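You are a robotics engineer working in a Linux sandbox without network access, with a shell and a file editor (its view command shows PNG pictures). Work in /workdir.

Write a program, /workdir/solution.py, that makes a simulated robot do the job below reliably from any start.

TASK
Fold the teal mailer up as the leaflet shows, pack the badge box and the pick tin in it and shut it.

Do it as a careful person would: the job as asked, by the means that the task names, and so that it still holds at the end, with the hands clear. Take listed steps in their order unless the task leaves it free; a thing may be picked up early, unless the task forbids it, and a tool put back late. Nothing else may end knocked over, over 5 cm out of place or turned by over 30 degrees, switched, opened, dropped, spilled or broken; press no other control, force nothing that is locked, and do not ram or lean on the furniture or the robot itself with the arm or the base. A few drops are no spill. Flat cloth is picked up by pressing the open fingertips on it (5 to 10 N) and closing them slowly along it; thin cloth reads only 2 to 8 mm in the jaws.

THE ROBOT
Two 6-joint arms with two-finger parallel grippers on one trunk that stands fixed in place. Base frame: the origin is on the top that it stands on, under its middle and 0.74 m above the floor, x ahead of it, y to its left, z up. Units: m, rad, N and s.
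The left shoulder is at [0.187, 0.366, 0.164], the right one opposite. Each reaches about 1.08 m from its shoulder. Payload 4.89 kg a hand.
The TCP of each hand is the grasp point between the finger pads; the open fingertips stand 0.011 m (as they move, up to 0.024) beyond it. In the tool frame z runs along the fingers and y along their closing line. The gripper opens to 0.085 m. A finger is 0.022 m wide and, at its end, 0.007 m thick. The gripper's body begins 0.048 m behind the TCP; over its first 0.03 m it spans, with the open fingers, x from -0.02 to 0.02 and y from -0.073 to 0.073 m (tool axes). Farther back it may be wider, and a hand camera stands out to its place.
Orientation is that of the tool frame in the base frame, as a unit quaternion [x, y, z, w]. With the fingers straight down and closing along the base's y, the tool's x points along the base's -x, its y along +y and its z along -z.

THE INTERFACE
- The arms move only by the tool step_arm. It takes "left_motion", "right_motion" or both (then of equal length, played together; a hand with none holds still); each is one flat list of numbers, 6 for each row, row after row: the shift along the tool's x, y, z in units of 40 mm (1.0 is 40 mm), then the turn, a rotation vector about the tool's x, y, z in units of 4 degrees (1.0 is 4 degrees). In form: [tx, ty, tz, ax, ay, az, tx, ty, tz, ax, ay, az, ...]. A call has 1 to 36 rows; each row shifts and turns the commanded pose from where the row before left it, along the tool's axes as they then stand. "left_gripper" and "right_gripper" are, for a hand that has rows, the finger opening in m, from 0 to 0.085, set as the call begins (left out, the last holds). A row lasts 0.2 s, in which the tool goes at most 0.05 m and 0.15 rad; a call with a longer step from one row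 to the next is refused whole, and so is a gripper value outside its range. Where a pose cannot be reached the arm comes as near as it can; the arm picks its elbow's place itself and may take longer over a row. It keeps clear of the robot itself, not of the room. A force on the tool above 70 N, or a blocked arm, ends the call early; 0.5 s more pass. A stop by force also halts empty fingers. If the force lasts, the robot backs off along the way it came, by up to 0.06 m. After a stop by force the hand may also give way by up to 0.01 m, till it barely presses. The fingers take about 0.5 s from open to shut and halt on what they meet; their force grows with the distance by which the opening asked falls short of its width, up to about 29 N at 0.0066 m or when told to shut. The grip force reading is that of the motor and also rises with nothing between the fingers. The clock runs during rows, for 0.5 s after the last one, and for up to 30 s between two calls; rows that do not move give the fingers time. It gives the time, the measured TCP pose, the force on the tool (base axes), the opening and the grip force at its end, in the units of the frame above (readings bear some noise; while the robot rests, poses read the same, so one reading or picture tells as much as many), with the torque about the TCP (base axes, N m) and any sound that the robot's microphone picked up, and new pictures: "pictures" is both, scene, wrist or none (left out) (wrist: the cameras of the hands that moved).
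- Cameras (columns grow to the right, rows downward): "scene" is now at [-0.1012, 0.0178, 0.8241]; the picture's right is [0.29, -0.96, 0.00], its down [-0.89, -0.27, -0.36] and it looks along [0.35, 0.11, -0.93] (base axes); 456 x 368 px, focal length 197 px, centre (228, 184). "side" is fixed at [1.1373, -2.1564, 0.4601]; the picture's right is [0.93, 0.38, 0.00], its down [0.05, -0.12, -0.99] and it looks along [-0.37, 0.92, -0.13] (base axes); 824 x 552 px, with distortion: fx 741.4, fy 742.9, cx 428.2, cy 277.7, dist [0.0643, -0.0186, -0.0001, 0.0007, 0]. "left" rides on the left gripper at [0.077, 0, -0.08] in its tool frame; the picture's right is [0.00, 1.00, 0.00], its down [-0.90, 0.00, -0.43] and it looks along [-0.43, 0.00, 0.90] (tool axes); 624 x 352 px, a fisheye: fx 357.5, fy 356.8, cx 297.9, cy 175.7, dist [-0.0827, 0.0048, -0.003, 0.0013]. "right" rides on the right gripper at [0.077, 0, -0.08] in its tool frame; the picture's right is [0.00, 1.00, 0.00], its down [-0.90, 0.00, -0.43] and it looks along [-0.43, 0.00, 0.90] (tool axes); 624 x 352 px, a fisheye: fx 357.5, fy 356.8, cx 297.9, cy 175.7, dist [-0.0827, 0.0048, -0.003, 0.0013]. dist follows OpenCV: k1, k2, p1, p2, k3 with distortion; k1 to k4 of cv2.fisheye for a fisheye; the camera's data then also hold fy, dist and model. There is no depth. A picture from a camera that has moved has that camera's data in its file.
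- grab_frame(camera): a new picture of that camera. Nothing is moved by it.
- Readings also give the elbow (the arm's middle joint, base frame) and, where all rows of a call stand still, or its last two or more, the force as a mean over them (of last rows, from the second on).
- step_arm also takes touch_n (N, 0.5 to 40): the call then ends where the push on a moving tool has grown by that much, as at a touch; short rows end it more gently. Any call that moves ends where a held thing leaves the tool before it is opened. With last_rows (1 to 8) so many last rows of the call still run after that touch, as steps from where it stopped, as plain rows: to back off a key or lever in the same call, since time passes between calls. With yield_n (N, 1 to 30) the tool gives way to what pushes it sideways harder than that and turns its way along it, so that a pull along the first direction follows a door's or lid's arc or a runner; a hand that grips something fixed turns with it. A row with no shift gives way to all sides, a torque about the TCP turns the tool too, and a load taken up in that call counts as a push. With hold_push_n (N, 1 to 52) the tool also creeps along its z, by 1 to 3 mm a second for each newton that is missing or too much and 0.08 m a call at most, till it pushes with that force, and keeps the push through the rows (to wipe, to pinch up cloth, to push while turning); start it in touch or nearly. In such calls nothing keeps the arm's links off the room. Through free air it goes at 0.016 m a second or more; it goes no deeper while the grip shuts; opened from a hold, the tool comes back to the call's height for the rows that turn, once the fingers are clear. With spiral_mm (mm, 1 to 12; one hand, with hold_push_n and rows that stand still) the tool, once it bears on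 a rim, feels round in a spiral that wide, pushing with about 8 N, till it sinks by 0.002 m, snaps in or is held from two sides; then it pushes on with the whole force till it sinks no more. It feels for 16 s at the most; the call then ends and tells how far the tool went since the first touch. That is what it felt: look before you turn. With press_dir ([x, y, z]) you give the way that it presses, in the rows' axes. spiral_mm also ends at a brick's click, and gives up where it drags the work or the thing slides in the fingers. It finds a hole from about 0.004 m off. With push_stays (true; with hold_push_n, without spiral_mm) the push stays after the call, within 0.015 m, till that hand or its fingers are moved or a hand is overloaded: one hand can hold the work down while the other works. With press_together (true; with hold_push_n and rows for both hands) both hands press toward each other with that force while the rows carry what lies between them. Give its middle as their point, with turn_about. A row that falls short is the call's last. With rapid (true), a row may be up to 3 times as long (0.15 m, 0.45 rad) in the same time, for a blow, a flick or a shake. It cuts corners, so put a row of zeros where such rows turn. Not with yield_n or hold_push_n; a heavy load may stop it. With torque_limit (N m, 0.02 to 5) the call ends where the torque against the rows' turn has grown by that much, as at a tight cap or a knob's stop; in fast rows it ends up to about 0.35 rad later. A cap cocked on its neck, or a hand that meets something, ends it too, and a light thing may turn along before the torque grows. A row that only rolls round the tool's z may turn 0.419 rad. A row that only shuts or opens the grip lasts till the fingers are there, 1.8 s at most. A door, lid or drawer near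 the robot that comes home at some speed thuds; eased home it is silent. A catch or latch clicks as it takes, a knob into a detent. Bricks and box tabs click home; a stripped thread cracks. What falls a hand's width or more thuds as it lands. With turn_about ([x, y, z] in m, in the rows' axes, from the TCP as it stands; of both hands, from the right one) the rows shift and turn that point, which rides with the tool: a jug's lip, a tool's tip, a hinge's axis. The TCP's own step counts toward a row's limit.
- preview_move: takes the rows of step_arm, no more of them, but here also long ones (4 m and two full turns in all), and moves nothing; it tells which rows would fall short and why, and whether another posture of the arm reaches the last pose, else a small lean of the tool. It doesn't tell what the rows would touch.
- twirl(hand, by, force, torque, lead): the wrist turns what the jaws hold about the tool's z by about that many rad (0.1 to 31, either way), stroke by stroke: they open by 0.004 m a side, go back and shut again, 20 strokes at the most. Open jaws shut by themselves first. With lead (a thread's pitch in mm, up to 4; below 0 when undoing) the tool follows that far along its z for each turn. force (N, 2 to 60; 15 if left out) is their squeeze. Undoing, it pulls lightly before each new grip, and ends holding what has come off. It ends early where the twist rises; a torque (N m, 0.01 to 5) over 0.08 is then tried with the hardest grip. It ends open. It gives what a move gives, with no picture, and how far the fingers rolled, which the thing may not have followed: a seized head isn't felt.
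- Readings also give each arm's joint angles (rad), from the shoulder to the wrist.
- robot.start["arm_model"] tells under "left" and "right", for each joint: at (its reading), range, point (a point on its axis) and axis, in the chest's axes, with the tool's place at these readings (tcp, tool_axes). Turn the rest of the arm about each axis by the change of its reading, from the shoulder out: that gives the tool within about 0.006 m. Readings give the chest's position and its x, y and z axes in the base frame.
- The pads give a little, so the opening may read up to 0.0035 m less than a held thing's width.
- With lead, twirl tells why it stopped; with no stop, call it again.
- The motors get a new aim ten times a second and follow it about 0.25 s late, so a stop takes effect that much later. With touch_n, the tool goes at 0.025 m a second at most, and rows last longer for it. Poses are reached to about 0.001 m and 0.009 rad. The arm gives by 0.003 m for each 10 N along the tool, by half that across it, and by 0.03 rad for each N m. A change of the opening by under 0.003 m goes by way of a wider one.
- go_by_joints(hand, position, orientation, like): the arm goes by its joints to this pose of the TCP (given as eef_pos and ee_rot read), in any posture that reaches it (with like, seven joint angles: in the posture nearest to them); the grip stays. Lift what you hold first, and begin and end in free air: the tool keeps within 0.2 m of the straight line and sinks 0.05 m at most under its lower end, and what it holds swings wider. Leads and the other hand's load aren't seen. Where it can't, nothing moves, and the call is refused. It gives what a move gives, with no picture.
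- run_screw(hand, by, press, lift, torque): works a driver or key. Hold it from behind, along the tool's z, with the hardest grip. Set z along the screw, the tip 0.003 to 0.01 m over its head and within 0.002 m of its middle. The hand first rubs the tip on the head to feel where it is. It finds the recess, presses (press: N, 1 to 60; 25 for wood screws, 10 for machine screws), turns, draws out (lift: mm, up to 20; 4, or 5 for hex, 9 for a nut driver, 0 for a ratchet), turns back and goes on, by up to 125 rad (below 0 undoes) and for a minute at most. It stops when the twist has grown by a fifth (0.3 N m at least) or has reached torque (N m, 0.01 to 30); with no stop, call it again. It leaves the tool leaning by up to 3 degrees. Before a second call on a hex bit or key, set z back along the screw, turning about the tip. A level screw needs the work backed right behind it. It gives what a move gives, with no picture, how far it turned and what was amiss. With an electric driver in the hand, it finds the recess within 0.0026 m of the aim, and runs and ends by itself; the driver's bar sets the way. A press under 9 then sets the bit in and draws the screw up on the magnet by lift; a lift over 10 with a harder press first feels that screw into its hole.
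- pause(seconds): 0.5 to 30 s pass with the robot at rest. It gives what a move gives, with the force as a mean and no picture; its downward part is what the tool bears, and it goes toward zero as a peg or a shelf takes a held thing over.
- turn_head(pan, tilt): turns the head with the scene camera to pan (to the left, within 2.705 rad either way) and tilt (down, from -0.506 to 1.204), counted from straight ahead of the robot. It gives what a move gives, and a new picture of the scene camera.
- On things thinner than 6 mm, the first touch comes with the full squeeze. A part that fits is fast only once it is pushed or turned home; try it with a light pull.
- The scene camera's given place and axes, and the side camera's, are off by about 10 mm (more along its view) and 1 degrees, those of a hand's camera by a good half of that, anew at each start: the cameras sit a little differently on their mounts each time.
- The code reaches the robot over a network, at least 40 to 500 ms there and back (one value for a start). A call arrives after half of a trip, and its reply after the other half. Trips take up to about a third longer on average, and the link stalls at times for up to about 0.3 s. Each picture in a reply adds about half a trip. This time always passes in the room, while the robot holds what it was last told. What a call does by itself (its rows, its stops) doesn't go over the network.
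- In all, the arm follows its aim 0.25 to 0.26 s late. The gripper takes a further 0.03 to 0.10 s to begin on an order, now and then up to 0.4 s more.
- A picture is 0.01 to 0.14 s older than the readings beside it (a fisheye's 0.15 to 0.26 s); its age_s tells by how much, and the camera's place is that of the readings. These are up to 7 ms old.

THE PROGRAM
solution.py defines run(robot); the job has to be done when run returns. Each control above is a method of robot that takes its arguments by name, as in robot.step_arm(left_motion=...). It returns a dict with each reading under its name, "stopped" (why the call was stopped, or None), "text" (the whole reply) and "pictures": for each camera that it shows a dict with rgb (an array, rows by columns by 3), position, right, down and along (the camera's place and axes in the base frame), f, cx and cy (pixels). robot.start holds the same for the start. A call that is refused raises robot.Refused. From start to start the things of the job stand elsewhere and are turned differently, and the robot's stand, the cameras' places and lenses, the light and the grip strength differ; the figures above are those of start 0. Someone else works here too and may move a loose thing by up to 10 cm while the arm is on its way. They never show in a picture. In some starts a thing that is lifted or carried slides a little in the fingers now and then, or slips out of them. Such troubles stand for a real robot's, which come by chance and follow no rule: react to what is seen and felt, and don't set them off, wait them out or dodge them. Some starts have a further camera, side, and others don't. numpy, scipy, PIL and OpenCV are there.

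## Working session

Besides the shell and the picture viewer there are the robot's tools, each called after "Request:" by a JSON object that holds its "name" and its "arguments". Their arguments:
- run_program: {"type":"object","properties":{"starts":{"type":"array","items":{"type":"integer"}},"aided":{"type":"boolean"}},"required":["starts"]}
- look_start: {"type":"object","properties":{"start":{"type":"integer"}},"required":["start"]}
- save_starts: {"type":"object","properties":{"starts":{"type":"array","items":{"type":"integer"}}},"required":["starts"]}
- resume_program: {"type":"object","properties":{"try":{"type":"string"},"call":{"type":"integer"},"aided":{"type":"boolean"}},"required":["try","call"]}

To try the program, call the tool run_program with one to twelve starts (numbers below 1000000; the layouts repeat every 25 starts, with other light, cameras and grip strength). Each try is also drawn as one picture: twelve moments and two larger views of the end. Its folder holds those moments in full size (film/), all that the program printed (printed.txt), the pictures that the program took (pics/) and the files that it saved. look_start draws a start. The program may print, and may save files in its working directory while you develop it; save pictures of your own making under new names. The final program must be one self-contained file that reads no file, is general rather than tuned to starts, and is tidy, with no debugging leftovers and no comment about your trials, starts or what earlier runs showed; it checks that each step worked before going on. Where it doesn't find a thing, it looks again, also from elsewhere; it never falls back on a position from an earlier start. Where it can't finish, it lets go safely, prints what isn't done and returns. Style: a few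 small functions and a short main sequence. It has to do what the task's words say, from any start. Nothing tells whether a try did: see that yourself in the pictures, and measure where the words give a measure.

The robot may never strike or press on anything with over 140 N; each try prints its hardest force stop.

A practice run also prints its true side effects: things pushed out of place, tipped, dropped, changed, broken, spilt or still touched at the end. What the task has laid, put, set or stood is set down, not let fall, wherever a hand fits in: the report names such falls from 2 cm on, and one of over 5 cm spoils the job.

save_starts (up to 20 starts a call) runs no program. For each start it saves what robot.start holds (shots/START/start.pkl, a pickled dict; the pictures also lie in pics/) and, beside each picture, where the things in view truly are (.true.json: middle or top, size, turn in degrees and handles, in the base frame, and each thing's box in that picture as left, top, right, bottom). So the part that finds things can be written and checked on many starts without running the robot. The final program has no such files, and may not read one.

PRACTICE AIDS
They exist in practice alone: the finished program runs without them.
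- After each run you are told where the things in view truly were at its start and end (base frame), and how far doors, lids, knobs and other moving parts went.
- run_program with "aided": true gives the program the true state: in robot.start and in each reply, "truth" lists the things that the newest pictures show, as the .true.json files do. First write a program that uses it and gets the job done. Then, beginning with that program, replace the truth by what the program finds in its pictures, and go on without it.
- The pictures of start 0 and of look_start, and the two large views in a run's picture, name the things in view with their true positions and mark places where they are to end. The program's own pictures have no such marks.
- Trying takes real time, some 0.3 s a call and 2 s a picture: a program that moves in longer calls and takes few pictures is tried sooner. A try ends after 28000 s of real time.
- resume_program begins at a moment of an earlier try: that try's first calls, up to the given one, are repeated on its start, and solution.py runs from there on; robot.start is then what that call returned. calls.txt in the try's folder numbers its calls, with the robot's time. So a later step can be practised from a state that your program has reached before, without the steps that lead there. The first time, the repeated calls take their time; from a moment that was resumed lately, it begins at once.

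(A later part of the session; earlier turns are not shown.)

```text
411 wall+ l16 [the left hand stopped: stopped in row 2 (left hand): the force on the tool changed by as much as was asked; th] -> 95% (30 5 54) err(0.4 0.1 -0.1) eF-78/82 eF+85/89 eB-78/81 i+15/21 F=86 B=87 eF+=70 eB+=90 o+=3 t+=12 i+=15
440 eF+ l3 -> 96% (5) err(0.8 -0.1 0.1) eF-79/82 eF+85/89 i+15/21 eB-77/81 t+12/-0 eF+=85
461 wall+ l16 [the left hand stopped: stopped in row 2 (left hand): the force on the tool changed by as much as was asked; th] -> 96% (30 5 54) err(0.5 -0.1 0.2) eF-78/82 eF+86/89 i+15/21 F=86 B=87 eF+=70 eB+=90 o+=4 t+=12 i+=15
487 eF+ l2 -> 96% (5) err(0.5 0.0 0.0) eF+94/90 i+15/21 eB-78/81 t+12/-0 eF+=94
508 wall+ l16 [the left hand stopped: stopped in row 2 (left hand): the force on the tool changed by as much as was asked; th] -> 96% (30 5 54) err(0.8 -0.3 0.1) eF-78/82 eF+95/90 i+15/21 F=86 B=87 eF+=70 eB+=90 o+=4 t+=12 i+=15
535 eF+ l3 -> 96% (5) err(0.6 -0.2 0.1) eF-78/82 eF+94/90 i+15/21 eB-77/81 t+12/-0 eF+=94
Not done: wall+, wall- and what follows.
[the step 'front ear+' does not succeed]
real 1633 sim 1094 calls 557

start 3019: the program ran to its end; ended at 1052 s after 437 calls; force stops 1, the hardest at 70 N; side effects: none; picture: runs/085_start3019/film.png
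truly, at the start (base frame, m): teal mailer middle [0.465, -0.003, 0.002], turned 73.0 degrees; badge box middle [0.287, -0.214, 0.009], turned 129.0 degrees; teal mailer inside top [0.462, -0.002, 0.003], turned 73.0 degrees; pick tin middle [0.616, 0.456, 0.008], turned -43.0 degrees; teal mailer left front ear middle [0.512, -0.125, 0.002], turned to 0.0 degrees (shut 90.0, open 0.0); teal mailer front wall middle [0.544, -0.027, 0.002], turned to 0.0 degrees (shut 90.0, open 0.0); teal mailer left outer wall middle [0.432, -0.111, 0.002], turned to -0.0 degrees (shut 90.0, open 0.0); teal mailer left wall top middle [0.423, -0.143, 0.002], turned to 0.0 degrees (shut 90.0, open 0.0); teal mailer right inner wall middle [0.518, 0.167, 0.002], turned to 0.0 degrees (shut 90.0, open 0.0); teal mailer left inner wall middle [0.413, -0.173, 0.002], turned to 0.0 degrees (shut 90.0, open 0.0); teal mailer right wall top middle [0.508, 0.136, 0.002], turned to 0.0 degrees (shut 90.0, open 0.0); teal mailer right back ear middle [0.419, 0.119, 0.002], turned to 0.0 degrees (shut 90.0, open 0.0); leaflet middle [0.191, 0.251, 0.133], turned 61.0 degrees; teal mailer right front ear middle [0.573, 0.072, 0.002], turned to 0.0 degrees (shut 90.0, open 0.0); teal mailer left back ear middle [0.358, -0.078, 0.002], turned to 0.0 degrees (shut 90.0, open 0.0); teal mailer right outer wall middle [0.499, 0.105, 0.002], turned to -0.0 degrees (shut 90.0, open 0.0)
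truly, at the end (base frame, m): teal mailer middle [0.372, -0.013, 0.002], turned 76.0 degrees; badge box middle [0.287, -0.214, 0.009], turned 129.0 degrees; teal mailer inside top [0.369, -0.012, 0.003], turned 76.0 degrees; pick tin middle [0.616, 0.456, 0.008], turned -43.0 degrees; teal mailer tuck flap middle [0.323, -0.001, 0.187], turned to 12.6 degrees (shut 90.0, open 0.0); teal mailer left lid wing middle [0.294, -0.09, 0.112], turned to 0.5 degrees (shut 90.0, open 0.0); teal mailer left wall top middle [0.353, -0.091, 0.06], turned to 94.2 degrees (shut 90.0, open 0.0); teal mailer right lid wing middle [0.34, 0.091, 0.112], turned to 1.1 degrees (shut 90.0, open 0.0); teal mailer lid middle [0.317, 0.001, 0.111], turned to 5.3 degrees (shut 90.0, open 0.0); teal mailer left front ear middle [0.383, -0.099, 0.031], turned to 89.4 degrees (shut 90.0, open 0.0); teal mailer front wall middle [0.425, -0.027, 0.031], turned to 86.6 degrees (shut 90.0, open 0.0); teal mailer left outer wall middle [0.352, -0.094, 0.031], turned to 89.5 degrees (shut 90.0, open 0.0); teal mailer left inner wall middle [0.354, -0.087, 0.031], turned to 85.1 degrees (shut 90.0, open 0.0); teal mailer left back ear middle [0.322, -0.083, 0.032], turned to 89.4 degrees (shut 90.0, open 0.0); teal mailer right front ear middle [0.422, 0.057, 0.031], turned to 89.0 degrees (shut 90.0, open 0.0); teal mailer back wall middle [0.319, 0.0, 0.031], turned to 85.1 degrees (shut 90.0, open 0.0)
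truly, parts that move: teal mailer left front ear turns from 90 (shut) to 0 (open) degrees: 0 at the start, -28.2 to 161.9 on the way, 89.4 at the end; teal mailer front wall turns from 90 (shut) to 0 (open) degrees: 0 at the start, 0 to 148.7 on the way, 86.6 at the end; teal mailer left outer wall turns from 90 (shut) to 0 (open) degrees: -0 at the start, -0.1 to 90.4 on the way, 89.5 at the end; teal mailer left wall top turns from 90 (shut) to 0 (open) degrees: 0 at the start, -1.4 to 94.5 on the way, 94.2 at the end; teal mailer right inner wall turns from 90 (shut) to 0 (open) degrees: 0 at the start, 0 to 53.1 on the way, 23.1 at the end; teal mailer left inner wall turns from 90 (shut) to 0 (open) degrees: 0 at the start, 0 to 110.4 on the way, 85.1 at the end; teal mailer right wall top turns from 90 (shut) to 0 (open) degrees: 0 at the start, -0.2 to 12.6 on the way, -0.2 at the end; teal mailer right back ear turns from 90 (shut) to 0 (open) degrees: 0 at the start, -27.8 to 160.2 on the way, 83.4 at the end
survey 10 (0.464 0.003 73) err(5.7 3.2 -0.1) leaflet (0.195 0.253 62) badge(0.289 -0.206 130) pick (0.620 0.444 141) pan (-6 170) (-170 170) | cal 8 err(0.4 0.4 -0.3) (98 97 97 94 99 96 98 98)
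54 slide r65 -> 96% () err(-0.2 0.6 -0.2) (0.468 -0.021 -7)
74 tuck r43 -> 98% (64) err(-0.2 1.0 -0.1) tuck=48
112 B r29 -> 96% (0) err(-0.4 0.2 -0.0) B=86 tuck=13 eB+=-12 eB-=-13
145 F r24 -> 97% (92) err(-0.2 1.2 -0.2) F=86 eF+=-10 eF-=-11
183 eB+ r40 -> 95% (21) err(-0.6 1.4 -0.3) eB+=83
206 eF+ r44 [the right hand stopped: stopped in row 18 (left hand): the force on the tool passed its limit at 70 N (the rea] -> 96% (26) err(-0.5 1.6 -0.5) eF+-1/2
228 eF+ r32 -> 90% (13) err(-0.6 1.1 -0.3) eF+85/89 eF+=85
254 slide l46 -> 95% () err(0.7 1.6 -0.2) (0.451 0.036 51)
273 eB- r27 -> 91% (18) err(0.8 0.9 -0.2) eF+86/89 eB-80/84 eB-=80
296 eF- r24 -> 88% (4) err(1.1 1.0 -0.1) eF-13/86 eF+86/89 eB-80/84 -> 90% (18) err(0.4 1.0 -0.2) eF-=88
325 wall- r16 -> 93% (92 4) err(0.8 1.9 -0.4) lid1/5 F=85 B=85 L-
386 slide l76 -> 94% () err(0.6 1.6 -0.0) t-90/77 lid1/6 B85/82 (0.374 -0.009 76)
403 wall+ l16 [the left hand stopped: stopped in row 2 (left hand): the force on the tool changed by as much as was asked; th] -> 95% (29 2 54) err(1.4 1.5 -0.4) lid1/5 F=84 B=88 eF+=70 eB+=82 o+=3 t+=-15 i+=44
437 ?
Not done: front ear+ and what follows.
[there is no place for the mailer where the arms can work on it]
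real 1609 sim 1051 calls 437

start 3020: the program ran to its end; ended at 1221 s after 533 calls; force stops 0; side effects: none; picture: runs/085_start3020/film.png
truly, at the start (base frame, m): teal mailer middle [0.369, -0.093, 0.002], turned 24.0 degrees; badge box middle [0.153, -0.244, 0.009], turned -86.0 degrees; teal mailer inside top [0.368, -0.089, 0.003], turned 24.0 degrees; pick tin middle [0.486, 0.129, 0.008], turned 45.0 degrees; teal mailer front wall middle [0.403, -0.167, 0.002], turned to 0.0 degrees (shut 90.0, open 0.0); teal mailer right inner wall middle [0.531, -0.019, 0.002], turned to 0.0 degrees (shut 90.0, open 0.0); teal mailer right front ear middle [0.496, -0.123, 0.002], turned to -0.0 degrees (shut 90.0, open 0.0); teal mailer right back ear middle [0.43, 0.023, 0.002], turned to 0.0 degrees (shut 90.0, open 0.0); teal mailer right lid wing middle [0.387, 0.094, 0.002], turned to 0.0 degrees (shut 90.0, open 0.0); teal mailer right wall top middle [0.502, -0.032, 0.002], turned to 0.0 degrees (shut 90.0, open 0.0); teal mailer left front ear middle [0.309, -0.209, 0.002], turned to -0.0 degrees (shut 90.0, open 0.0); teal mailer right outer wall middle [0.472, -0.046, 0.002], turned to -0.0 degrees (shut 90.0, open 0.0); teal mailer lid middle [0.302, 0.055, 0.002], turned to -0.0 degrees (shut 90.0, open 0.0); teal mailer back wall middle [0.335, -0.018, 0.002], turned to -0.0 degrees (shut 90.0, open 0.0); teal mailer left outer wall middle [0.266, -0.14, 0.002], turned to -0.0 degrees (shut 90.0, open 0.0); teal mailer tuck flap middle [0.27, 0.125, 0.002], turned to -0.0 degrees (shut 90.0, open 0.0)
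truly, at the end (base frame, m): teal mailer middle [0.427, -0.053, 0.002], turned -18.0 degrees; badge box middle [0.153, -0.244, 0.009], turned -86.0 degrees; teal mailer inside top [0.428, -0.049, 0.003], turned -18.0 degrees; pick tin middle [0.486, 0.129, 0.008], turned 45.0 degrees; teal mailer tuck flap middle [0.444, 0.0, 0.188], turned to 11.1 degrees (shut 90.0, open 0.0); teal mailer left lid wing middle [0.356, 0.032, 0.112], turned to 0.4 degrees (shut 90.0, open 0.0); teal mailer lid middle [0.445, 0.002, 0.111], turned to 1.3 degrees (shut 90.0, open 0.0); teal mailer right lid wing middle [0.534, -0.027, 0.112], turned to 0.3 degrees (shut 90.0, open 0.0); teal mailer right front ear middle [0.491, -0.11, 0.033], turned to 92.5 degrees (shut 90.0, open 0.0); teal mailer right inner wall middle [0.591, -0.108, 0.025], turned to 22.0 degrees (shut 90.0, open 0.0); teal mailer front wall middle [0.409, -0.106, 0.03], turned to 81.6 degrees (shut 90.0, open 0.0); teal mailer left front ear middle [0.337, -0.059, 0.033], turned to 82.5 degrees (shut 90.0, open 0.0); teal mailer right wall top middle [0.564, -0.099, 0.01], turned to -0.0 degrees (shut 90.0, open 0.0); teal mailer left back ear middle [0.357, 0.004, 0.031], turned to 79.5 degrees (shut 90.0, open 0.0); teal mailer right outer wall middle [0.533, -0.088, 0.006], turned to 7.8 degrees (shut 90.0, open 0.0); teal mailer right back ear middle [0.516, -0.049, 0.031], turned to 79.9 degrees (shut 90.0, open 0.0)
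truly, parts that move: teal mailer front wall turns from 90 (shut) to 0 (open) degrees: 0 at the start, -0.1 to 148.7 on the way, 81.6 at the end; teal mailer right inner wall turns from 90 (shut) to 0 (open) degrees: 0 at the start, 0 to 51.1 on the way, 22 at the end; teal mailer right front ear turns from 90 (shut) to 0 (open) degrees: -0 at the start, -28.1 to 166.2 on the way, 92.5 at the end; teal mailer right back ear turns from 90 (shut) to 0 (open) degrees: 0 at the start, -28.3 to 152.5 on the way, 79.9 at the end; teal mailer right lid wing turns from 90 (shut) to 0 (open) degrees: 0 at the start, 0 to 0.4 on the way, 0.3 at the end; teal mailer right wall top turns from 90 (shut) to 0 (open) degrees: 0 at the start, -0.2 to 13 on the way, -0 at the end; teal mailer left front ear turns from 90 (shut) to 0 (open) degrees: -0 at the start, -28.1 to 156.7 on the way, 82.5 at the end; teal mailer right outer wall turns from 90 (shut) to 0 (open) degrees: -0 at the start, -0.4 to 16.1 on the way, 7.8 at the end
survey 10 (0.370 -0.094 24) err(0.7 -1.5 -0.0) leaflet (0.183 0.250 54) badge(0.151 -0.243 90) pick (0.483 0.127 45) pan (-0 170) (-170 170) | cal 8 err(-0.1 0.3 0.1) (98 98 98 94 97 98 98 97)
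55 tuck r4 -> 99% (64) err(-0.3 0.4 -0.3) tuck=47
92 B l29 -> 98% (0) err(0.3 0.1 -0.3) B=87 tuck=11 eB+=-13 eB-=-14
123 F r18 -> 90% (45) err(0.6 0.3 0.0) F=85 eF+=-9 eF-=-9
163 eB+ r4 -> 93% (7) err(0.4 0.6 -0.1) eB+=80
188 eF+ l4 -> 94% (6) err(0.3 0.8 -0.0) eF+85/88 eF+=85
212 slide l38 -> 95% () err(0.2 0.7 -0.1) eF+84/88 (0.427 -0.057 -26)
228 eB- r14 -> 94% (23) err(0.7 0.5 0.0) eF+85/88 eB-=79
252 eF- l40 -> 93% (14) err(0.1 0.5 0.1) eF-=80
274 wall+ r7 [the right hand stopped: stopped in row 2 (right hand): the force on the tool changed by as much as was asked; ] -> 95% (30 4 54) err(0.5 1.0 -0.2) eF+84/88 eF-79/83 i+45/22 eB-78/81 t+-16/-0 F=86 B=86 eF+=70 eB+=79 o+=4 t+=-16 i+=45
309 eF+ r7 -> 95% (12) err(0.2 0.4 0.1) i+44/22 eF-79/83 t+-16/-0 eB-78/81 eF+=93
332 wall+ r7 [the right hand stopped: stopped in row 2 (right hand): the force on the tool changed by as much as was asked; ] -> 95% (31 5 54) err(0.5 0.6 -0.2) eF+94/90 i+41/22 eF-78/83 t+-14/-0 F=86 B=87 eF+=70 eB+=78 o+=5 t+=-14 i+=41
361 eF+ r5 -> 95% (11) err(0.3 0.9 -0.2) i+41/22 eF-79/83 t+-14/-0 eB-77/80 eF+=94
382 wall+ r8 [the right hand stopped: stopped in row 2 (right hand): the force on the tool changed by as much as was asked; ] -> 95% (30 4 53) err(0.2 0.9 -0.4) eF-79/83 eF+95/92 i+43/22 eB-76/80 t+-15/-0 F=86 B=87 eF+=70 eB+=79 o+=5 t+=-15 i+=43
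411 eF+ r5 -> 96% (10) err(-0.2 0.9 -0.3) i+42/22 eF-79/82 t+-15/-0 eF+=94
434 wall+ r8 [the right hand stopped: stopped in row 2 (right hand): the force on the tool changed by as much as was asked; ] -> 95% (31 4 54) err(0.2 0.8 -0.2) eF-79/82 eF+95/92 i+43/22 eB-76/80 t+-15/-0 F=86 B=87 eF+=70 eB+=78 o+=5 t+=-15 i+=43
463 eF+ r6 -> 96% (10) err(0.2 0.5 0.0) i+43/22 eF-79/82 t+-15/-0 eB-76/80 eF+=95
486 wall+ r9 [the right hand stopped: stopped in row 2 (right hand): the force on the tool changed by as much as was asked; ] -> 95% (30 4 53) err(0.1 1.2 -0.3) eF-79/82 eF+95/92 i+46/22 eB-76/80 t+-17/-0 F=86 B=87 eF+=70 eB+=78 o+=5 t+=-17 i+=46
511 eF+ r5 -> 95% (9) err(-0.3 0.9 -0.1) eF+96/92 i+46/22 eF-78/82 t+-17/-0 eB-76/80 eF+=96
Not done: wall+, wall- and what follows.
[the step 'front ear+' does not succeed]
real 1628 sim 1220 calls 533

start 3024: the program ran to its end; ended at 750 s after 358 calls; force stops 0; side effects: none; picture: runs/085_start3024/film.png
truly, at the start (base frame, m): teal mailer middle [0.194, 0.071, 0.002], turned 125.0 degrees; badge box middle [0.15, -0.263, 0.009], turned -165.0 degrees; teal mailer inside top [0.191, 0.069, 0.003], turned 125.0 degrees; pick tin middle [0.283, 0.316, 0.008], turned -57.0 degrees; teal mailer left front ear middle [0.32, 0.033, 0.002], turned to -0.0 degrees (shut 90.0, open 0.0); teal mailer left inner wall middle [0.297, -0.075, 0.002], turned to 0.0 degrees (shut 90.0, open 0.0); teal mailer left wall top middle [0.278, -0.048, 0.002], turned to 0.0 degrees (shut 90.0, open 0.0); teal mailer left outer wall middle [0.259, -0.021, 0.002], turned to -0.0 degrees (shut 90.0, open 0.0); teal mailer front wall middle [0.261, 0.118, 0.002], turned to 0.0 degrees (shut 90.0, open 0.0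)
truly, at the end (base frame, m): teal mailer middle [0.241, 0.016, 0.002], turned 57.0 degrees; badge box middle [0.15, -0.263, 0.009], turned -165.0 degrees; teal mailer inside top [0.238, 0.018, 0.003], turned 57.0 degrees; pick tin middle [0.283, 0.316, 0.008], turned -57.0 degrees; teal mailer tuck flap middle [0.198, 0.044, 0.188], turned to 12.5 degrees (shut 90.0, open 0.0); teal mailer left lid wing middle [0.144, -0.032, 0.112], turned to 0.7 degrees (shut 90.0, open 0.0); teal mailer lid middle [0.195, 0.047, 0.111], turned to 1.5 degrees (shut 90.0, open 0.0); teal mailer right lid wing middle [0.246, 0.125, 0.112], turned to 0.2 degrees (shut 90.0, open 0.0); teal mailer left front ear middle [0.222, -0.069, 0.03], turned to 84.1 degrees (shut 90.0, open 0.0); teal mailer front wall middle [0.286, -0.013, 0.031], turned to 88.0 degrees (shut 90.0, open 0.0); teal mailer right front ear middle [0.312, 0.068, 0.03], turned to 84.4 degrees (shut 90.0, open 0.0); teal mailer left back ear middle [0.17, -0.037, 0.031], turned to 80.9 degrees (shut 90.0, open 0.0); teal mailer right inner wall middle [0.336, 0.162, 0.023], turned to 21.9 degrees (shut 90.0, open 0.0); teal mailer left outer wall middle [0.18, -0.079, 0.002], turned to 0.2 degrees (shut 90.0, open 0.0); teal mailer left wall top middle [0.162, -0.106, 0.002], turned to 0.9 degrees (shut 90.0, open 0.0); teal mailer left inner wall middle [0.144, -0.133, 0.002], turned to -0.0 degrees (shut 90.0, open 0.0)
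truly, parts that move: teal mailer left front ear turns from 90 (shut) to 0 (open) degrees: -0 at the start, -28.2 to 161.6 on the way, 84.1 at the end; teal mailer left inner wall turns from 90 (shut) to 0 (open) degrees: 0 at the start, 0 to 0 on the way, -0 at the end; teal mailer left wall top turns from 90 (shut) to 0 (open) degrees: 0 at the start, 0 to 1.7 on the way, 0.9 at the end; teal mailer left outer wall turns from 90 (shut) to 0 (open) degrees: -0 at the start, -0.2 to 0.6 on the way, 0.2 at the end; teal mailer front wall turns from 90 (shut) to 0 (open) degrees: 0 at the start, 0 to 148.8 on the way, 88 at the end; teal mailer left back ear turns from 90 (shut) to 0 (open) degrees: 0 at the start, -29.3 to 154.8 on the way, 80.9 at the end; teal mailer back wall turns from 90 (shut) to 0 (open) degrees: -0 at the start, -0.1 to 148.8 on the way, 87.7 at the end; teal mailer left lid wing turns from 90 (shut) to 0 (open) degrees: 0 at the start, 0 to 0.8 on the way, 0.7 at the end
survey 10 (0.190 0.068 125) err(-0.6 5.0 -0.0) leaflet (-0.292 0.078 82) badge(0.154 -0.263 14) pick (0.291 0.309 124) pan (-170 170) (-170 170) | cal 8 err(-0.6 1.1 0.1) (97 97 99 98 97 98 99 97)
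55 slide l59 -> 99% () err(0.1 1.3 -0.2) (0.212 0.107 175)
73 tuck r38 [the right hand stopped: stopped in row 6 (right hand): the force on the tool changed by as much as was asked; ] -> 98% (64) err(-0.0 1.4 -0.3) tuck=19
107 tuck r40 -> 98% (64) err(0.1 1.6 0.1) tuck=49
133 B r20 -> 97% (0) err(0.2 1.2 -0.0) B=87 tuck=12 eB+=-13 eB-=-15
169 F l26 -> 85% (47) err(0.6 1.7 -0.2) F=86 eF+=-9 eF-=-10
206 eB- r27 -> 96% (20) err(-0.0 1.4 -0.1) eB-=79
231 eF- r15 -> 95% (8) err(0.4 1.5 -0.1) eF-=87
255 slide l37 -> 98% () err(-1.5 0.0 -0.2) (0.240 0.017 57)
273 eB+ l23 -> 95% (23) err(-2.2 -0.2 -0.5) tuck15/11 eB+=81
296 eF+ l22 -> 96% (9) err(-2.0 0.3 -0.3) eF+81/84 eF+=81
320 wall+ l16 [the left hand stopped: stopped in row 2 (left hand): the force on the tool changed by as much as was asked; th] -> 97% (28 6 54) err(-1.6 0.1 -0.3) eF+80/84 i+14/22 F=87 B=88 eF+=70 eB+=82 o+=5 t+=10 i+=14
358 ?
Not done: front ear+ and what follows.
[there is no place for the mailer where the arms can work on it]
real 1131 sim 750 calls 358
```

```bash
cd /workdir; sed -n "/=== call 274$/,/=== call/p" runs/085_start3002/log.txt; sed -n "/=== call 325$/,/=== call/p" runs/085_start3019/log.txt; cat plan.py
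```

```text
=== call 274
l16
  plan 0 ('(-45 5 7)', '(-0.7 -0.7 -0.4)', '(-0.25 -0.25)')
  286 - r (-44 5 10) g0 F(-0 0 0) eF+=89  
  287 - r (-44 6 6) g0 F(0 7 42)   
  288 0 l (44 103 245) g0 F(-1 -0 -0) B=82 lid=6 H43/28 
  289 1 l (58 -74 45) g0 F(0 -1 -0)  H42/28 
  290 2 l (58 -61 45) g0 F(1 -0 -0) F=92 H43/28 
  291 3 l (58 -89 93) g0 F(0 -1 -0) F=88 H43/28 
  294 4 l (223 0 5) g0 F(-0 0 0)  H42/28 
  296 5 l (223 0 2) g0 F(-1 -1 -0)  H42/28 
  297 6 l (221 -0 1) g0 F(-0 1 -0)  H42/28 
  298 7 l! (220 -0 1) g0 F(-1 -0 0)  H41/28 
  299 8 l (216 -1 0) g0 F(15 -0 -1)  H42/28 
  300 9 l (186 -1 50) g0 F(1 -0 1) i+=50 t+=13 H43/28 M(-1 -2 0 0)
  301 10 l (231 -1 35) g0 F(-0 0 -0) i+=21 t+=-0 H43/28 M(-1 -2 0 0)
  304 11 l (226 1 4) g0 F(-0 1 -1)  H43/28 M(-1 -2 0 0)
  305 12 l (188 -0 40) g0 F(1 -1 -0) i+=36 o+=9 t+=7 H42/28 M(-1 -2 0 0)
  306 13 l! (167 0 24) g0 F(2 -1 -0) i+=39 o+=11 H42/28 M(-1 -2 0 0)
[the left hand stopped: stopped in row 2 (left hand): the force on the tool changed by as much as was asked; th]
-> 97% (28 5 54) err(1.0 0.8 -0.1) tuck14/10 eF-82/86 lid1/5 eB-80/83 i+9/21
  fit 6.4s true F=88 B=82 lid=5 tuck=10 eF+=89 i+=21 eF-=86 eB-=83
  now (0.367 0.062 96) F=86 B=84 tuck=14 eF+=70 eB+=79 o+=4 t+=15 i+=9 eF-=82 eB-=80 t=689 cpu=8
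=== call 315
=== call 325
r16
  plan 0 ('(45 5 7)', '(0.7 -0.7 -0.4)', '(0.25 -0.25)')
  335 - l (45 3 11) g0 F(1 0 0)   
  336 - l (45 4 6) g0 F(-3 3 43)   
  337 0 r (-45 100 245) g0 F(-0 1 1) B=82 lid=5 H46/29 M(-0 -2 0 0)
  338 1 r (-59 -78 44) g0 F(-1 -0 1)  H44/29 M(-0 -2 0 0)
  339 2 r (-60 -64 44) g0 F(-0 1 0) F=89 H46/29 M(-0 -2 0 0)
  340 3 r (-61 -92 94) g0 F(0 0 -0)  H46/29 M(-0 -2 0 0)
  343 4 r (-223 0 4) g0 F(0 -0 0)  H45/29 M(-0 -2 0 0)
  345 5 r (-224 0 2) g0 F(-0 -0 -1)  H45/29 M(-0 -2 0 0)
  346 6 r (-222 -0 0) g0 F(0 0 0)  H44/29 M(-0 -2 0 0)
  347 7 r! (-220 0 0) g0 F(0 0 -1)  H45/29 M(-0 -2 0 0)
  348 8 r (-217 1 0) g0 F(-16 -1 3)  H44/29 
  349 9 r (-184 -0 50) g0 F(-2 -0 2) i-=53 t-=12 H44/28 
  350 10 r (-229 -0 35) g0 F(-1 -0 -0) i-=23 t-=0 H46/28 
  353 11 r (-226 -0 4) g0 F(-1 0 0)  H44/28 
  354 12 r (-188 2 38) g0 F(-1 -0 -0) i-=37 o-=8 t-=7 H44/28 
  355 13 r (-132 0 46) g0 F(-1 -1 -1) i-=24 o-=52 t-=2 H44/28 
  356 14 r (-96 1 65) g0 F(-2 -1 -0) eB-=89 eF-=89 o-=87 H44/28 
  357 15 r (-75 2 74) g0 F(1 1 5) i-=58 o-=90 t-=14 H45/28 
  358 16 r (-70 2 66) g0 F(0 4 18) i-=53 t-=45 H43/28 
  360 17 r (-69 1 62) g0 F(0 2 11) eB-=93 i-=38 t-=81 H44/28 
  361 18 r (-105 1 131) g0 F(0 -1 -0) t-=46 H44/28 
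  362 19 r (-44 103 247) g0 F(1 -1 -1) eB-=84 eF-=86 H44/28 
  363 20 r (-59 -75 48) g0 F(-1 -0 0) o-=50 H44/28 
  364 21 r (-58 -61 48) g0 F(0 0 0) F=92 eF-=88 H45/28 
  365 22 r (-58 -88 96) g0 F(-0 -0 0) F=88 eF-=86 H45/28 
  366 23 r (-116 12 55) g85 F(0 -0 0) i-=48 o-=40 t-=57 H43/28 
  367 24 r (-53 10 73) g85 F(-1 0 -1) eB-=89 eF-=89 i-=37 o-=86 t-=46 H44/28 
  368 25 r (-60 10 68) g66 F(-1 1 -1)  H43/28 
  369 26 r (-67 10 64) g48 F(-1 -0 1)  H44/28 
  370 27 r (-61 37 44) g48 F(-1 -1 1) i-=55 o-=88 t-=70 H44/28 
    stopped: stopped in row 2 (right hand): the held thing left the tool; the commanded pose is now the measured one
  372 28 r (-66 36 38) g37 F(0 -0 2) i-=67 H44/28 
  373 29 r (-71 37 35) g26 F(-1 0 2) i-=79 t-=76 H44/28 
  374 30 r (-75 36 33) g18 F(1 0 3) i-=91 H45/28 
  375 31 r (-78 36 33) g14 F(2 0 1) i-=100 t-=73 H44/28 
  376 32 r (-79 36 33) g9 F(-2 -1 0) i-=110 t-=70 H44/28 
    heard: click, click
  377 33 r (-79 34 21) g10 F(-8 3 34) i-=101 o-=90 t-=80 H43/28 
  378 34 r (-84 38 93) g26 F(-0 0 -0)  H44/28 
-> 93% (92 4) err(0.8 1.9 -0.4) lid1/5
  fit 3.0s true F=87 B=82 lid=5 tuck=13 eF+=89 eB+=83 eF-=89 eB-=89 o-=90 t-=78 i-=101
  now (0.451 0.038 51) F=85 B=85 tuck=16 eF+=86 eB+=81 L- t=929 cpu=4
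=== call 386
def recipes():
    """For each step, the moves that can do it and the angles that it should leave the creases at."""
    either = lambda move: [partial(move, side=side) for side in (1, -1)]
    book = {"tuck": ([tuck_move], {"tuck": 42}),
            "back": (either(back_move), {"back": 87, "lid": 1, "tuck": 12, "back ear+": -11, "back ear-": -11}),
            "front": (either(front_move), {"front": 87, "front ear+": -11, "front ear-": -11}),
            "pack": ([partial(place_move, width=50, tilt=0, floor=3)], {}),
            "bend": (either(bend_move), {"tuck": 60}),
            "shut": (either(shut_move), {"lid": 92, "tuck": 87}),
            "reopen": (either(reopen_move), {"lid": 16}),
            "press": ([press_move], {"lid": 92, "tuck": 87})}
    for side in (1, -1):
        for wall in ("front", "back"):
            ear = f"{wall} ear{mark(side)}"
            book[ear] = [partial(ear_move, wall=wall, side=side)], {ear: 86}
        book["wall" + mark(side)] = [partial(wall_move, side=side)], square(side) | {"front": 85, "back": 85}
        book["wing" + mark(side)] = [partial(wing_move, side=side)], {"wing" + mark(side): 97}
    return book


RECIPES = recipes()
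FOOTING = [(x, y, 0) for x in (-75, 75) for y in (-45, 45)]
TILTS = (0, 20, -20, 35, -35, 50, -50)


def pending(angles, unpacked):
    """The steps that may come next, in the leaflet's order."""
    over = angles["back"] + angles["lid"]
    under = lambda least, *names: [name for name in names if angles[name] < least]
    ears = [ear for m in "+-" if angles["outer" + m] < 40 for ear in under(74, "back ear" + m, "front ear" + m)[:1]]
    return (under(28, "back") and under(25, "tuck") or under(58, "back") or under(58, "front") or ears
            or ["wall" + mark(side) for side in (1, -1) if not locked(angles, side)]
            or ["reopen"] * (angles["lid"] > 20 and over < 155) or ["pack"] * bool(unpacked)
            or over < 155 and (under(88, "wing+", "wing-") or ["bend"] * (angles["tuck"] < 42) or ["shut"])
            or ["press"] * (over < 176))


class Planner:
    """Finds where the mailer has to lie for the next steps, and how to get it there."""

    def __init__(self, arms, table, items, frame, angles):
        self.arms, self.table, self.items, self.frame, self.angles = arms, table, items, frame, angles
        self.clutter, self.points, self.moves = table.clutter(items), surface(angles), {}
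        taken = np.any([np.linalg.norm((GRID - arm.base)[..., :2], axis=-1) < 0.075 for arm in arms.values()], 0)
        taken[cells(self.clutter)] = True
        self.space = ndimage.distance_transform_edt(~taken) * CELL
        self.flat = angles["back"] < 28
        raised = surface(angles | {"back": 80} if self.flat else angles)
        self.high = raised[raised[:, 2] > 90]

    def support(self, frame, points):
        """How safely some points of the mailer lie within the table's rim."""
        return min(cv2.pointPolygonTest(self.table.rim, p[:2], True) for p in frame.point(points)) - 0.012

    def leeway(self, frame, lift=0.0):
        """Room around the mailer at a place; flat card passes under the head post unless it is to be lifted."""
        points = np.maximum(frame.point(self.points), [-9, -9, lift])
        post = clear_of(POST, POST_RADII, points[points[:, 2] > 0.008])
        high = frame.point(self.high[:None if lift or not self.flat else 0])
        swing = [np.linalg.norm(high - arm.base, axis=1).min(initial=1) - arm.offset - 0.075 for arm in self.arms.values()]
        return min(self.space[cells(points)].min() - 0.015, post + 0.005, self.support(frame, FOOTING) + 0.005, *swing)

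    def prospects(self, frame, need):
        """The steps that could follow one another with the mailer at a place, each with its move and room."""
        angles, done, tried = self.angles, {}, set()
        while self.leeway(frame, 0.06) >= need - 0.008:
            steps = [step for step in pending(angles, self.items and "pack" not in done) if step not in tried]
            if not steps or steps == ["pack"] and not any(self.picks(min(self.items), frame, need)):
                break
            makers, gives = RECIPES[steps[0]]
            key = steps[0], frozenset(done)
            self.moves[key] = self.moves.get(key) or [make(angles) for make in makers]
            tried.add(steps[0])
            for move in self.moves[key]:
                room = self.support(frame, move.rests)
                room = min(room, move.cast(self.arms, frame, self.clutter)[0]) if room > need else 0
                if room > need:
                    angles, done[steps[0]] = angles | gives, (move, room)
                    tried = {step for step in tried if not step.startswith("wall")}
                    break
        return {step: done[step] for step in done if step == "tuck" or angles["front"] >= 58 or not self.flat}

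    def trip(self, goal):
        """A move that takes the mailer to a place, or None."""
        turn, least = (goal.yaw - self.frame.yaw + 180) % 360 - 180, min(0, self.leeway(self.frame) - 0.002)
        for path in (between(self.frame, goal, by) for by in (turn, turn - 360 * np.sign(turn))):
            if min(self.leeway(place) for place in path) >= least:
                move = slide_move(self.frame, path) if self.flat else shift_move(self.frame, path, self.angles)
                if move.cast(self.arms, self.frame, self.clutter)[0] > 0.003:
                    return move
        return None

    def relocation(self, random):
        """A move that takes the mailer to where the work can go on furthest, and that place."""
        here, worth = np.r_[self.frame.origin[:2], self.frame.yaw], {}

        def weigh(place):
            steps, way = self.prospects(Frame(*place), 0.005), (place - here) / [0.1, 0.1, 60]
            if steps and np.linalg.norm(way) > 0.2:
                rooms = [min(room, 0.02) for _, room in steps.values()] + [min(self.leeway(Frame(*place), 0.06), 0.02)]
                worth[tuple(place)] = len(steps) + 15 * sum(rooms) - 0.3 * np.linalg.norm(way)

        for spread in (0.6, 1, 1.5, 2):
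            places = here + random.uniform(-1, 1, (6000, 3)) * np.minimum(spread * np.array([0.14, 0.14, 120]), 180)
            for place in itertools.islice((p for p in places if self.leeway(Frame(*p), 0.06) > 0), 160):
                weigh(place)
            for size in np.repeat([1, 0.6, 0.3], 20) if worth else []:
                best = sorted(worth, key=worth.get)[-3:]
                weigh(best[random.integers(len(best))] + size * random.normal(0, [0.025, 0.025, 10]))
            for place in sorted(worth, key=worth.get, reverse=True)[:60]:
                move = self.trip(Frame(*place))
                if move:
                    return move, Frame(*place)
                del worth[place]
        raise Stuck("there is no place for the mailer where the arms can work on it")

    def beside(self, name, frame):
        """Points on everything but one item, with the mailer at a place."""
        others = {other: place for other, place in self.items.items() if other != name}
        return np.vstack([self.table.clutter(others), frame.point(self.points)])

    def picks(self, name, frame, need):
        """The hands and grips that can pick an item up with the mailer at a place."""
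        (length, width, _), things = ITEMS[name], self.beside(name, frame)
        for (span, along), tilt, hand in itertools.product([(width, X)] + [(length, Y)] * (length < 78), TILTS, HANDS):
            key = span, tilt
            self.moves[key] = self.moves.get(key) or pick_move(span, tilt, along)
            if self.moves[key].cast(self.arms, self.items[name], things, [hand])[0] > need:
                yield hand, span, tilt, along

    def transfer(self, name, floor, random):
        """A hand and its moves to take an item into the box, or first to a spot from which that can be done."""
        place, width, things = self.items[name], ITEMS[name][1], self.beside(name, self.frame)
        room = lambda move, frame, hand: move.cast(self.arms, frame, things, [hand])[0]
        upright, into = pick_move(width, 0), place_move(self.angles, width, 0, floor)
        packers = [hand for hand in HANDS if into.cast(self.arms, self.frame, self.clutter, [hand])[0] > 0]
        for hand in packers:
            if room(upright, place, hand) > 0.003:
                return hand, upright, into, self.frame
        spots = GRID[(self.space > 0.08) & (self.table.inset > 0.08)]
        spots = [Frame(*p[:2], random.uniform(0, 180)) for p in random.choice(spots, 400)]
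        spots = [spot for spot in spots if np.linalg.norm(things - spot.origin, axis=1).min() > 0.09]
        spots.sort(key=lambda spot: np.linalg.norm(spot.origin - place.origin))
        for need in (0.012, 0.005, 0):
            for hand, span, tilt, along in self.picks(name, self.frame, need):
                put = place_move({}, span, tilt, 0)
                for spot in spots:
                    laid = Frame(*spot.origin[:2], spot.yaw + 90 * along[1])
                    if room(put, spot, hand) > 0.01 and any(room(upright, laid, packer) > 0.015 for packer in packers):
                        return hand, self.moves[span, tilt], put, spot
        raise Stuck(f"no hand can bring the {name} to the box")
```

```bash
cd /workdir; for d in runs/084_*; do echo $d; grep -E "^[0-9]+ wall" $d/printed.txt | cut -c1-260; done; diff tmp/v8/moves.py moves.py; cat tmp/mk_a.txt | tail -8 | cut -c1-420
```

```text
runs/084_start1400
324 wall+ l16 -> 84% (14 2 34) err(-1.7 0.5 0.1) tuck14/10 w+0/19 eF-82/68 lid1/6 B85/81 F=83 B=85 eF+=83 eB+=76 o+=48 t+=41 i+=66
381 wall+ l16 -> 87% (96 3) err(-1.7 0.6 0.1) tuck14/10 w+0/19 eF-81/68 lid1/6 B87/83 F=82 B=87 L+
417 wall- r37 [the right hand slid off the card] -> 89% (31 5 54) err(-0.7 0.7 0.4) tuck15/10 lid1/6 w+0/19 eF-81/71 i-6/11 F=83 B=87 eF-=81 eB-=76 o-=5 t-=6 i-=6
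484 wall- r21 -> 89% (100 0) err(-1.6 -0.1 -0.3) tuck12/9 w+0/19 lid1/6 B88/85 F=85 B=88 L-
runs/084_start1401
321 wall+ l7 -> 90% (96 2) err(0.9 0.3 0.2) eF-81/86 eB-109/83 F=84 B=84 L+
382 wall- r40 -> 95% (101 0) err(0.9 -0.0 -0.3) F=85 B=85 L-
runs/084_start1507
runs/084_start1608
267 wall+ l16 -> 94% (96 2) err(-0.6 0.8 0.5) eF-82/86 F=84 B=84 L+
343 wall- r28 -> 95% (100 0) err(-0.6 0.8 -0.0) F=85 B=86 L-
runs/084_start1712
288 wall+ l16 -> 95% (99 2) err(-0.2 -1.0 0.6) eF-81/85 F=85 B=83 L+
365 wall- r25 -> 95% (102 0) err(-1.4 -1.0 0.7) F=85 B=84 L-
runs/084_start1814
266 wall+ l16 -> 94% (96 2) err(0.5 1.2 0.3) F=85 B=84 L+
324 wall- r24 -> 96% (101 0) err(0.7 0.8 0.2) F=85 B=85 L-
runs/084_start1915
287 wall+ l16 -> 94% (97 2) err(-0.3 0.7 0.4) tuck16/12 eF-82/85 F=85 B=86 L+
350 wall- r38 -> 96% (103 0) err(-0.5 0.9 0.3) tuck16/12 F=85 B=86 L-
runs/084_start2016
287 wall+ l16 -> 94% (96 2) err(0.5 0.5 0.6) eF-76/79 F=84 B=84 L+
345 wall- r40 -> 95% (102 0) err(0.2 0.5 0.1) F=85 B=84 L-
runs/084_start2121
269 wall+ l16 -> 94% (95 3) err(-1.0 0.6 0.6) tuck15/11 eF-82/85 F=83 B=83 L+
326 wall- r38 [the right hand slid off the card] -> 94% (28 3 54) err(-0.5 1.0 0.5) tuck14/11 eF-81/85 i-9/25 F=83 B=83 eF-=81 eB-=77 t-=15 i-=9
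353 wall- r38 [the right hand stopped: stopped in row 4 (right hand): the force on the tool changed by as much as was asked; ] -> 88% (24 1 46) err(-1.0 0.9 0.5) i-12/26 t-21/8 F=83 B=84 eF-=81 eB-=80 o-=44 t-=21 i-=12
396 wall- r28 -> 95% (100 0) err(-0.3 0.9 0.3) F=85 B=85 L-
runs/084_start2222
317 wall+ l16 -> 93% (94 2) err(0.1 0.7 0.3) eF-82/72 F=84 B=84 L+
376 wall- r24 -> 92% (94 0) err(-0.1 1.3 -0.0) tuck15/12 F=82 B=85 L-
runs/084_start2323
327 wall+ l16 -> 89% (29 15 0) err(0.6 1.8 0.1) tuck17/13 lid1/6 eF-79/66 t+88/71 eF+82/90 i+67/108 B85/82 F=85 B=85 eF+=82 eB+=82 o+=90 t+=88 i+=67
384 wall+ l16 -> 87% (95 2) err(0.8 1.8 0.2) tuck17/13 eF-78/66 lid1/6 B89/86 F=84 B=89 L+
421 wall- r26 [the right hand slid off the card] -> 90% (32 2 49) err(-0.2 1.9 0.1) tuck18/13 lid1/5 eF-75/70 F=83 B=87 eF-=75 eB-=74 t-=39 i-=-8
557 wall- r33 -> 87% (79 0) err(1.8 1.9 0.2) tuck16/12 lid1/6 F=85 B=87 L-
runs/084_start2404
270 wall+ l16 -> 93% (98 2) err(0.8 1.1 0.4) tuck14/11 lid1/6 eF-83/87 F=84 B=88 L+
330 wall- r30 -> 95% (102 0) err(0.6 1.1 0.1) tuck15/11 lid1/6 F=85 B=88 L-
178a179
>     rising = [finger.at(spot(147, a), ramp(a, 40, 36, 88, 22)) for a in np.linspace(20, 88, 12)]
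182c183,184
<         Stroke([finger.at(spot(147, a), ramp(a, 40, 36, 88, 22)) for a in np.linspace(20, 88, 12)], step=0.015),
---
>         Stroke(rising[:6], touch_n=7),
>         Stroke(rising[6:], step=0.015),
236c238
<     back = lambda lid, gap, lean=0: pose(outside(lid, 0, 185), -gap, lean)
---
>     back = lambda lid, gap, lean=0, y=185: pose(outside(lid, 0, y), -gap, lean)
240,241c242,243
<             Stroke([back(last, 34, a) for a in (25, 12, 0)], 34),
<             Stroke([back(last + 4, 64), back(last + 8, 64)], 64),
---
>             Stroke([back(last + 2, 34, 25), back(last + 4, 34, 12), back(last + 7, 34), back(last + 11, 34, 0, 200)], 34),
>             Stroke([back(last + 13, 64)] * 2, 64),
23 OK slides 3 robot 913 cpu 64 | (0.240 0.068 68) l34 SLIDE(0.260 0.078 56)<23s>, l8 tuck, l29 back, r41 front, l24 eB+, l18 eF+, l93 SLIDE(0.286 0.134 75)<15s>, r14 eB-, r42 eF-, l16 wall+, r23 wall-, badge:l pack, pick :r(0.040 0.220 40) pack, pick :r pack, r44 wing-, l58 SLIDE(0.258 0.107 67), l19 wing+, r34 bend, r18 shut, r29 reopen, r17 shut,
24 OK slides 3 robot 908 cpu 76 | (0.194 0.071 125) l59 SLIDE(0.220 0.115 178)<30s>, r27 tuck, r26 back, l22 front, r27 [route 5s] eB-, r18 eF-, l39 SLIDE(0.254 0.025 60), l23 eB+, l20 eF+, l16 wall+, l81 SLIDE(0.267 0.040 91)<16s>, r22 wall-, badge:l pack, pick :r pack, l42 wing+, r70 wing-, r49 bend, r30 shut, r44 reopen, r30 shut,
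11 OK slides 6 robot 1035 cpu 90 | (0.058 -0.150 -83) r15 SLIDE(0.085 -0.187 -41)<15s>, l43 tuck, l51 SLIDE(0.181 -0.173 -79)<13s>, r25 back, r25 front, l61 SLIDE(0.214 -0.148 -105), l12 eB-, l19 eF-, l51 [route 6s] SLIDE(0.194 -0.156 -10)<17s>, l14 eB+, l18 eF+, l80 SLIDE(0.202 -0.081 15), l5 wall+, l115 SLIDE(0.271 -0.051 94)<13s>, r23 wall-, badge:r pack, pick :r pack, l69 wing+, r32 wing-, r4 bend, r30 shut, r44 
18 OK slides 2 robot 908 cpu 58 | (0.111 -0.192 -118) l22 SLIDE(0.196 -0.101 -165)<29s>, r30 tuck, l25 back, l37 front, l14 eB-, l27 eF-, l32 SLIDE(0.297 -0.141 114)<16s>, l19 eB+, l40 eF+, l11 wall+, r36 wall-, badge:r pack, pick :r(0.370 -0.600 25) pack, pick :r pack, l30 wing+, r28 wing-, l5 bend, r30 shut, r44 reopen, r30 shut,
19 OK slides 4 robot 965 cpu 92 | (0.465 -0.003 73) l22 SLIDE(0.499 0.009 97)<46s>, l29 tuck, r26 back, r27 front, r35 eB-, r29 eF-, l37 SLIDE(0.461 -0.036 79)<13s>, l12 eB+, l21 eF+, r16 wall-, l57 SLIDE(0.395 -0.020 90), l18 wall+, badge:r pack, l84 SLIDE(0.383 -0.008 76), pick :r(0.550 0.330 118) pack, pick :r pack, l60 wing+, r62 wing-, r49 bend, r30 shut, r41 reopen, r30 shut,
20 OK slides 2 robot 890 cpu 57 | (0.369 -0.093 24) r65 SLIDE(0.354 -0.120 0)<32s>, l34 tuck, l24 back, r5 front, r18 eB+, r25 eF+, l41 SLIDE(0.440 -0.047 -26), r13 eB-, l42 eF-, r16 wall+, r3 wall-, badge:l pack, pick :l pack, r57 wing+, l53 wing-, r39 bend, r17 shut, l31 reopen, r17 shut,
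5 OK slides 1 robot 819 cpu 50 | (0.269 0.132 125) r22 SLIDE(0.314 0.113 69)<35s>, l23 tuck, l36 back, r41 front, l16 eB+, l19 eF+, r12 eB-, r42 eF-, l16 wall+, r19 wall-, badge:l pack, pick :r pack, l42 wing+, r44 wing-, r34 bend, r17 shut, r35 reopen, r20 shut,
16 OK slides 2 robot 898 cpu 63 | (0.255 -0.002 92) r21 SLIDE(0.308 0.038 67)<28s>, l16 tuck, l33 back, r41 front, l33 eB+, l22 eF+, l60 SLIDE(0.326 0.080 97)<23s>, r16 eB-, r46 eF-, l16 wall+, r40 wall-, badge:l pack, pick :l(0.320 0.370 70) pack, pick :l pack, l38 wing+, r75 wing-, r49 bend, r30 shut, r44 reopen, r30 shut,
```

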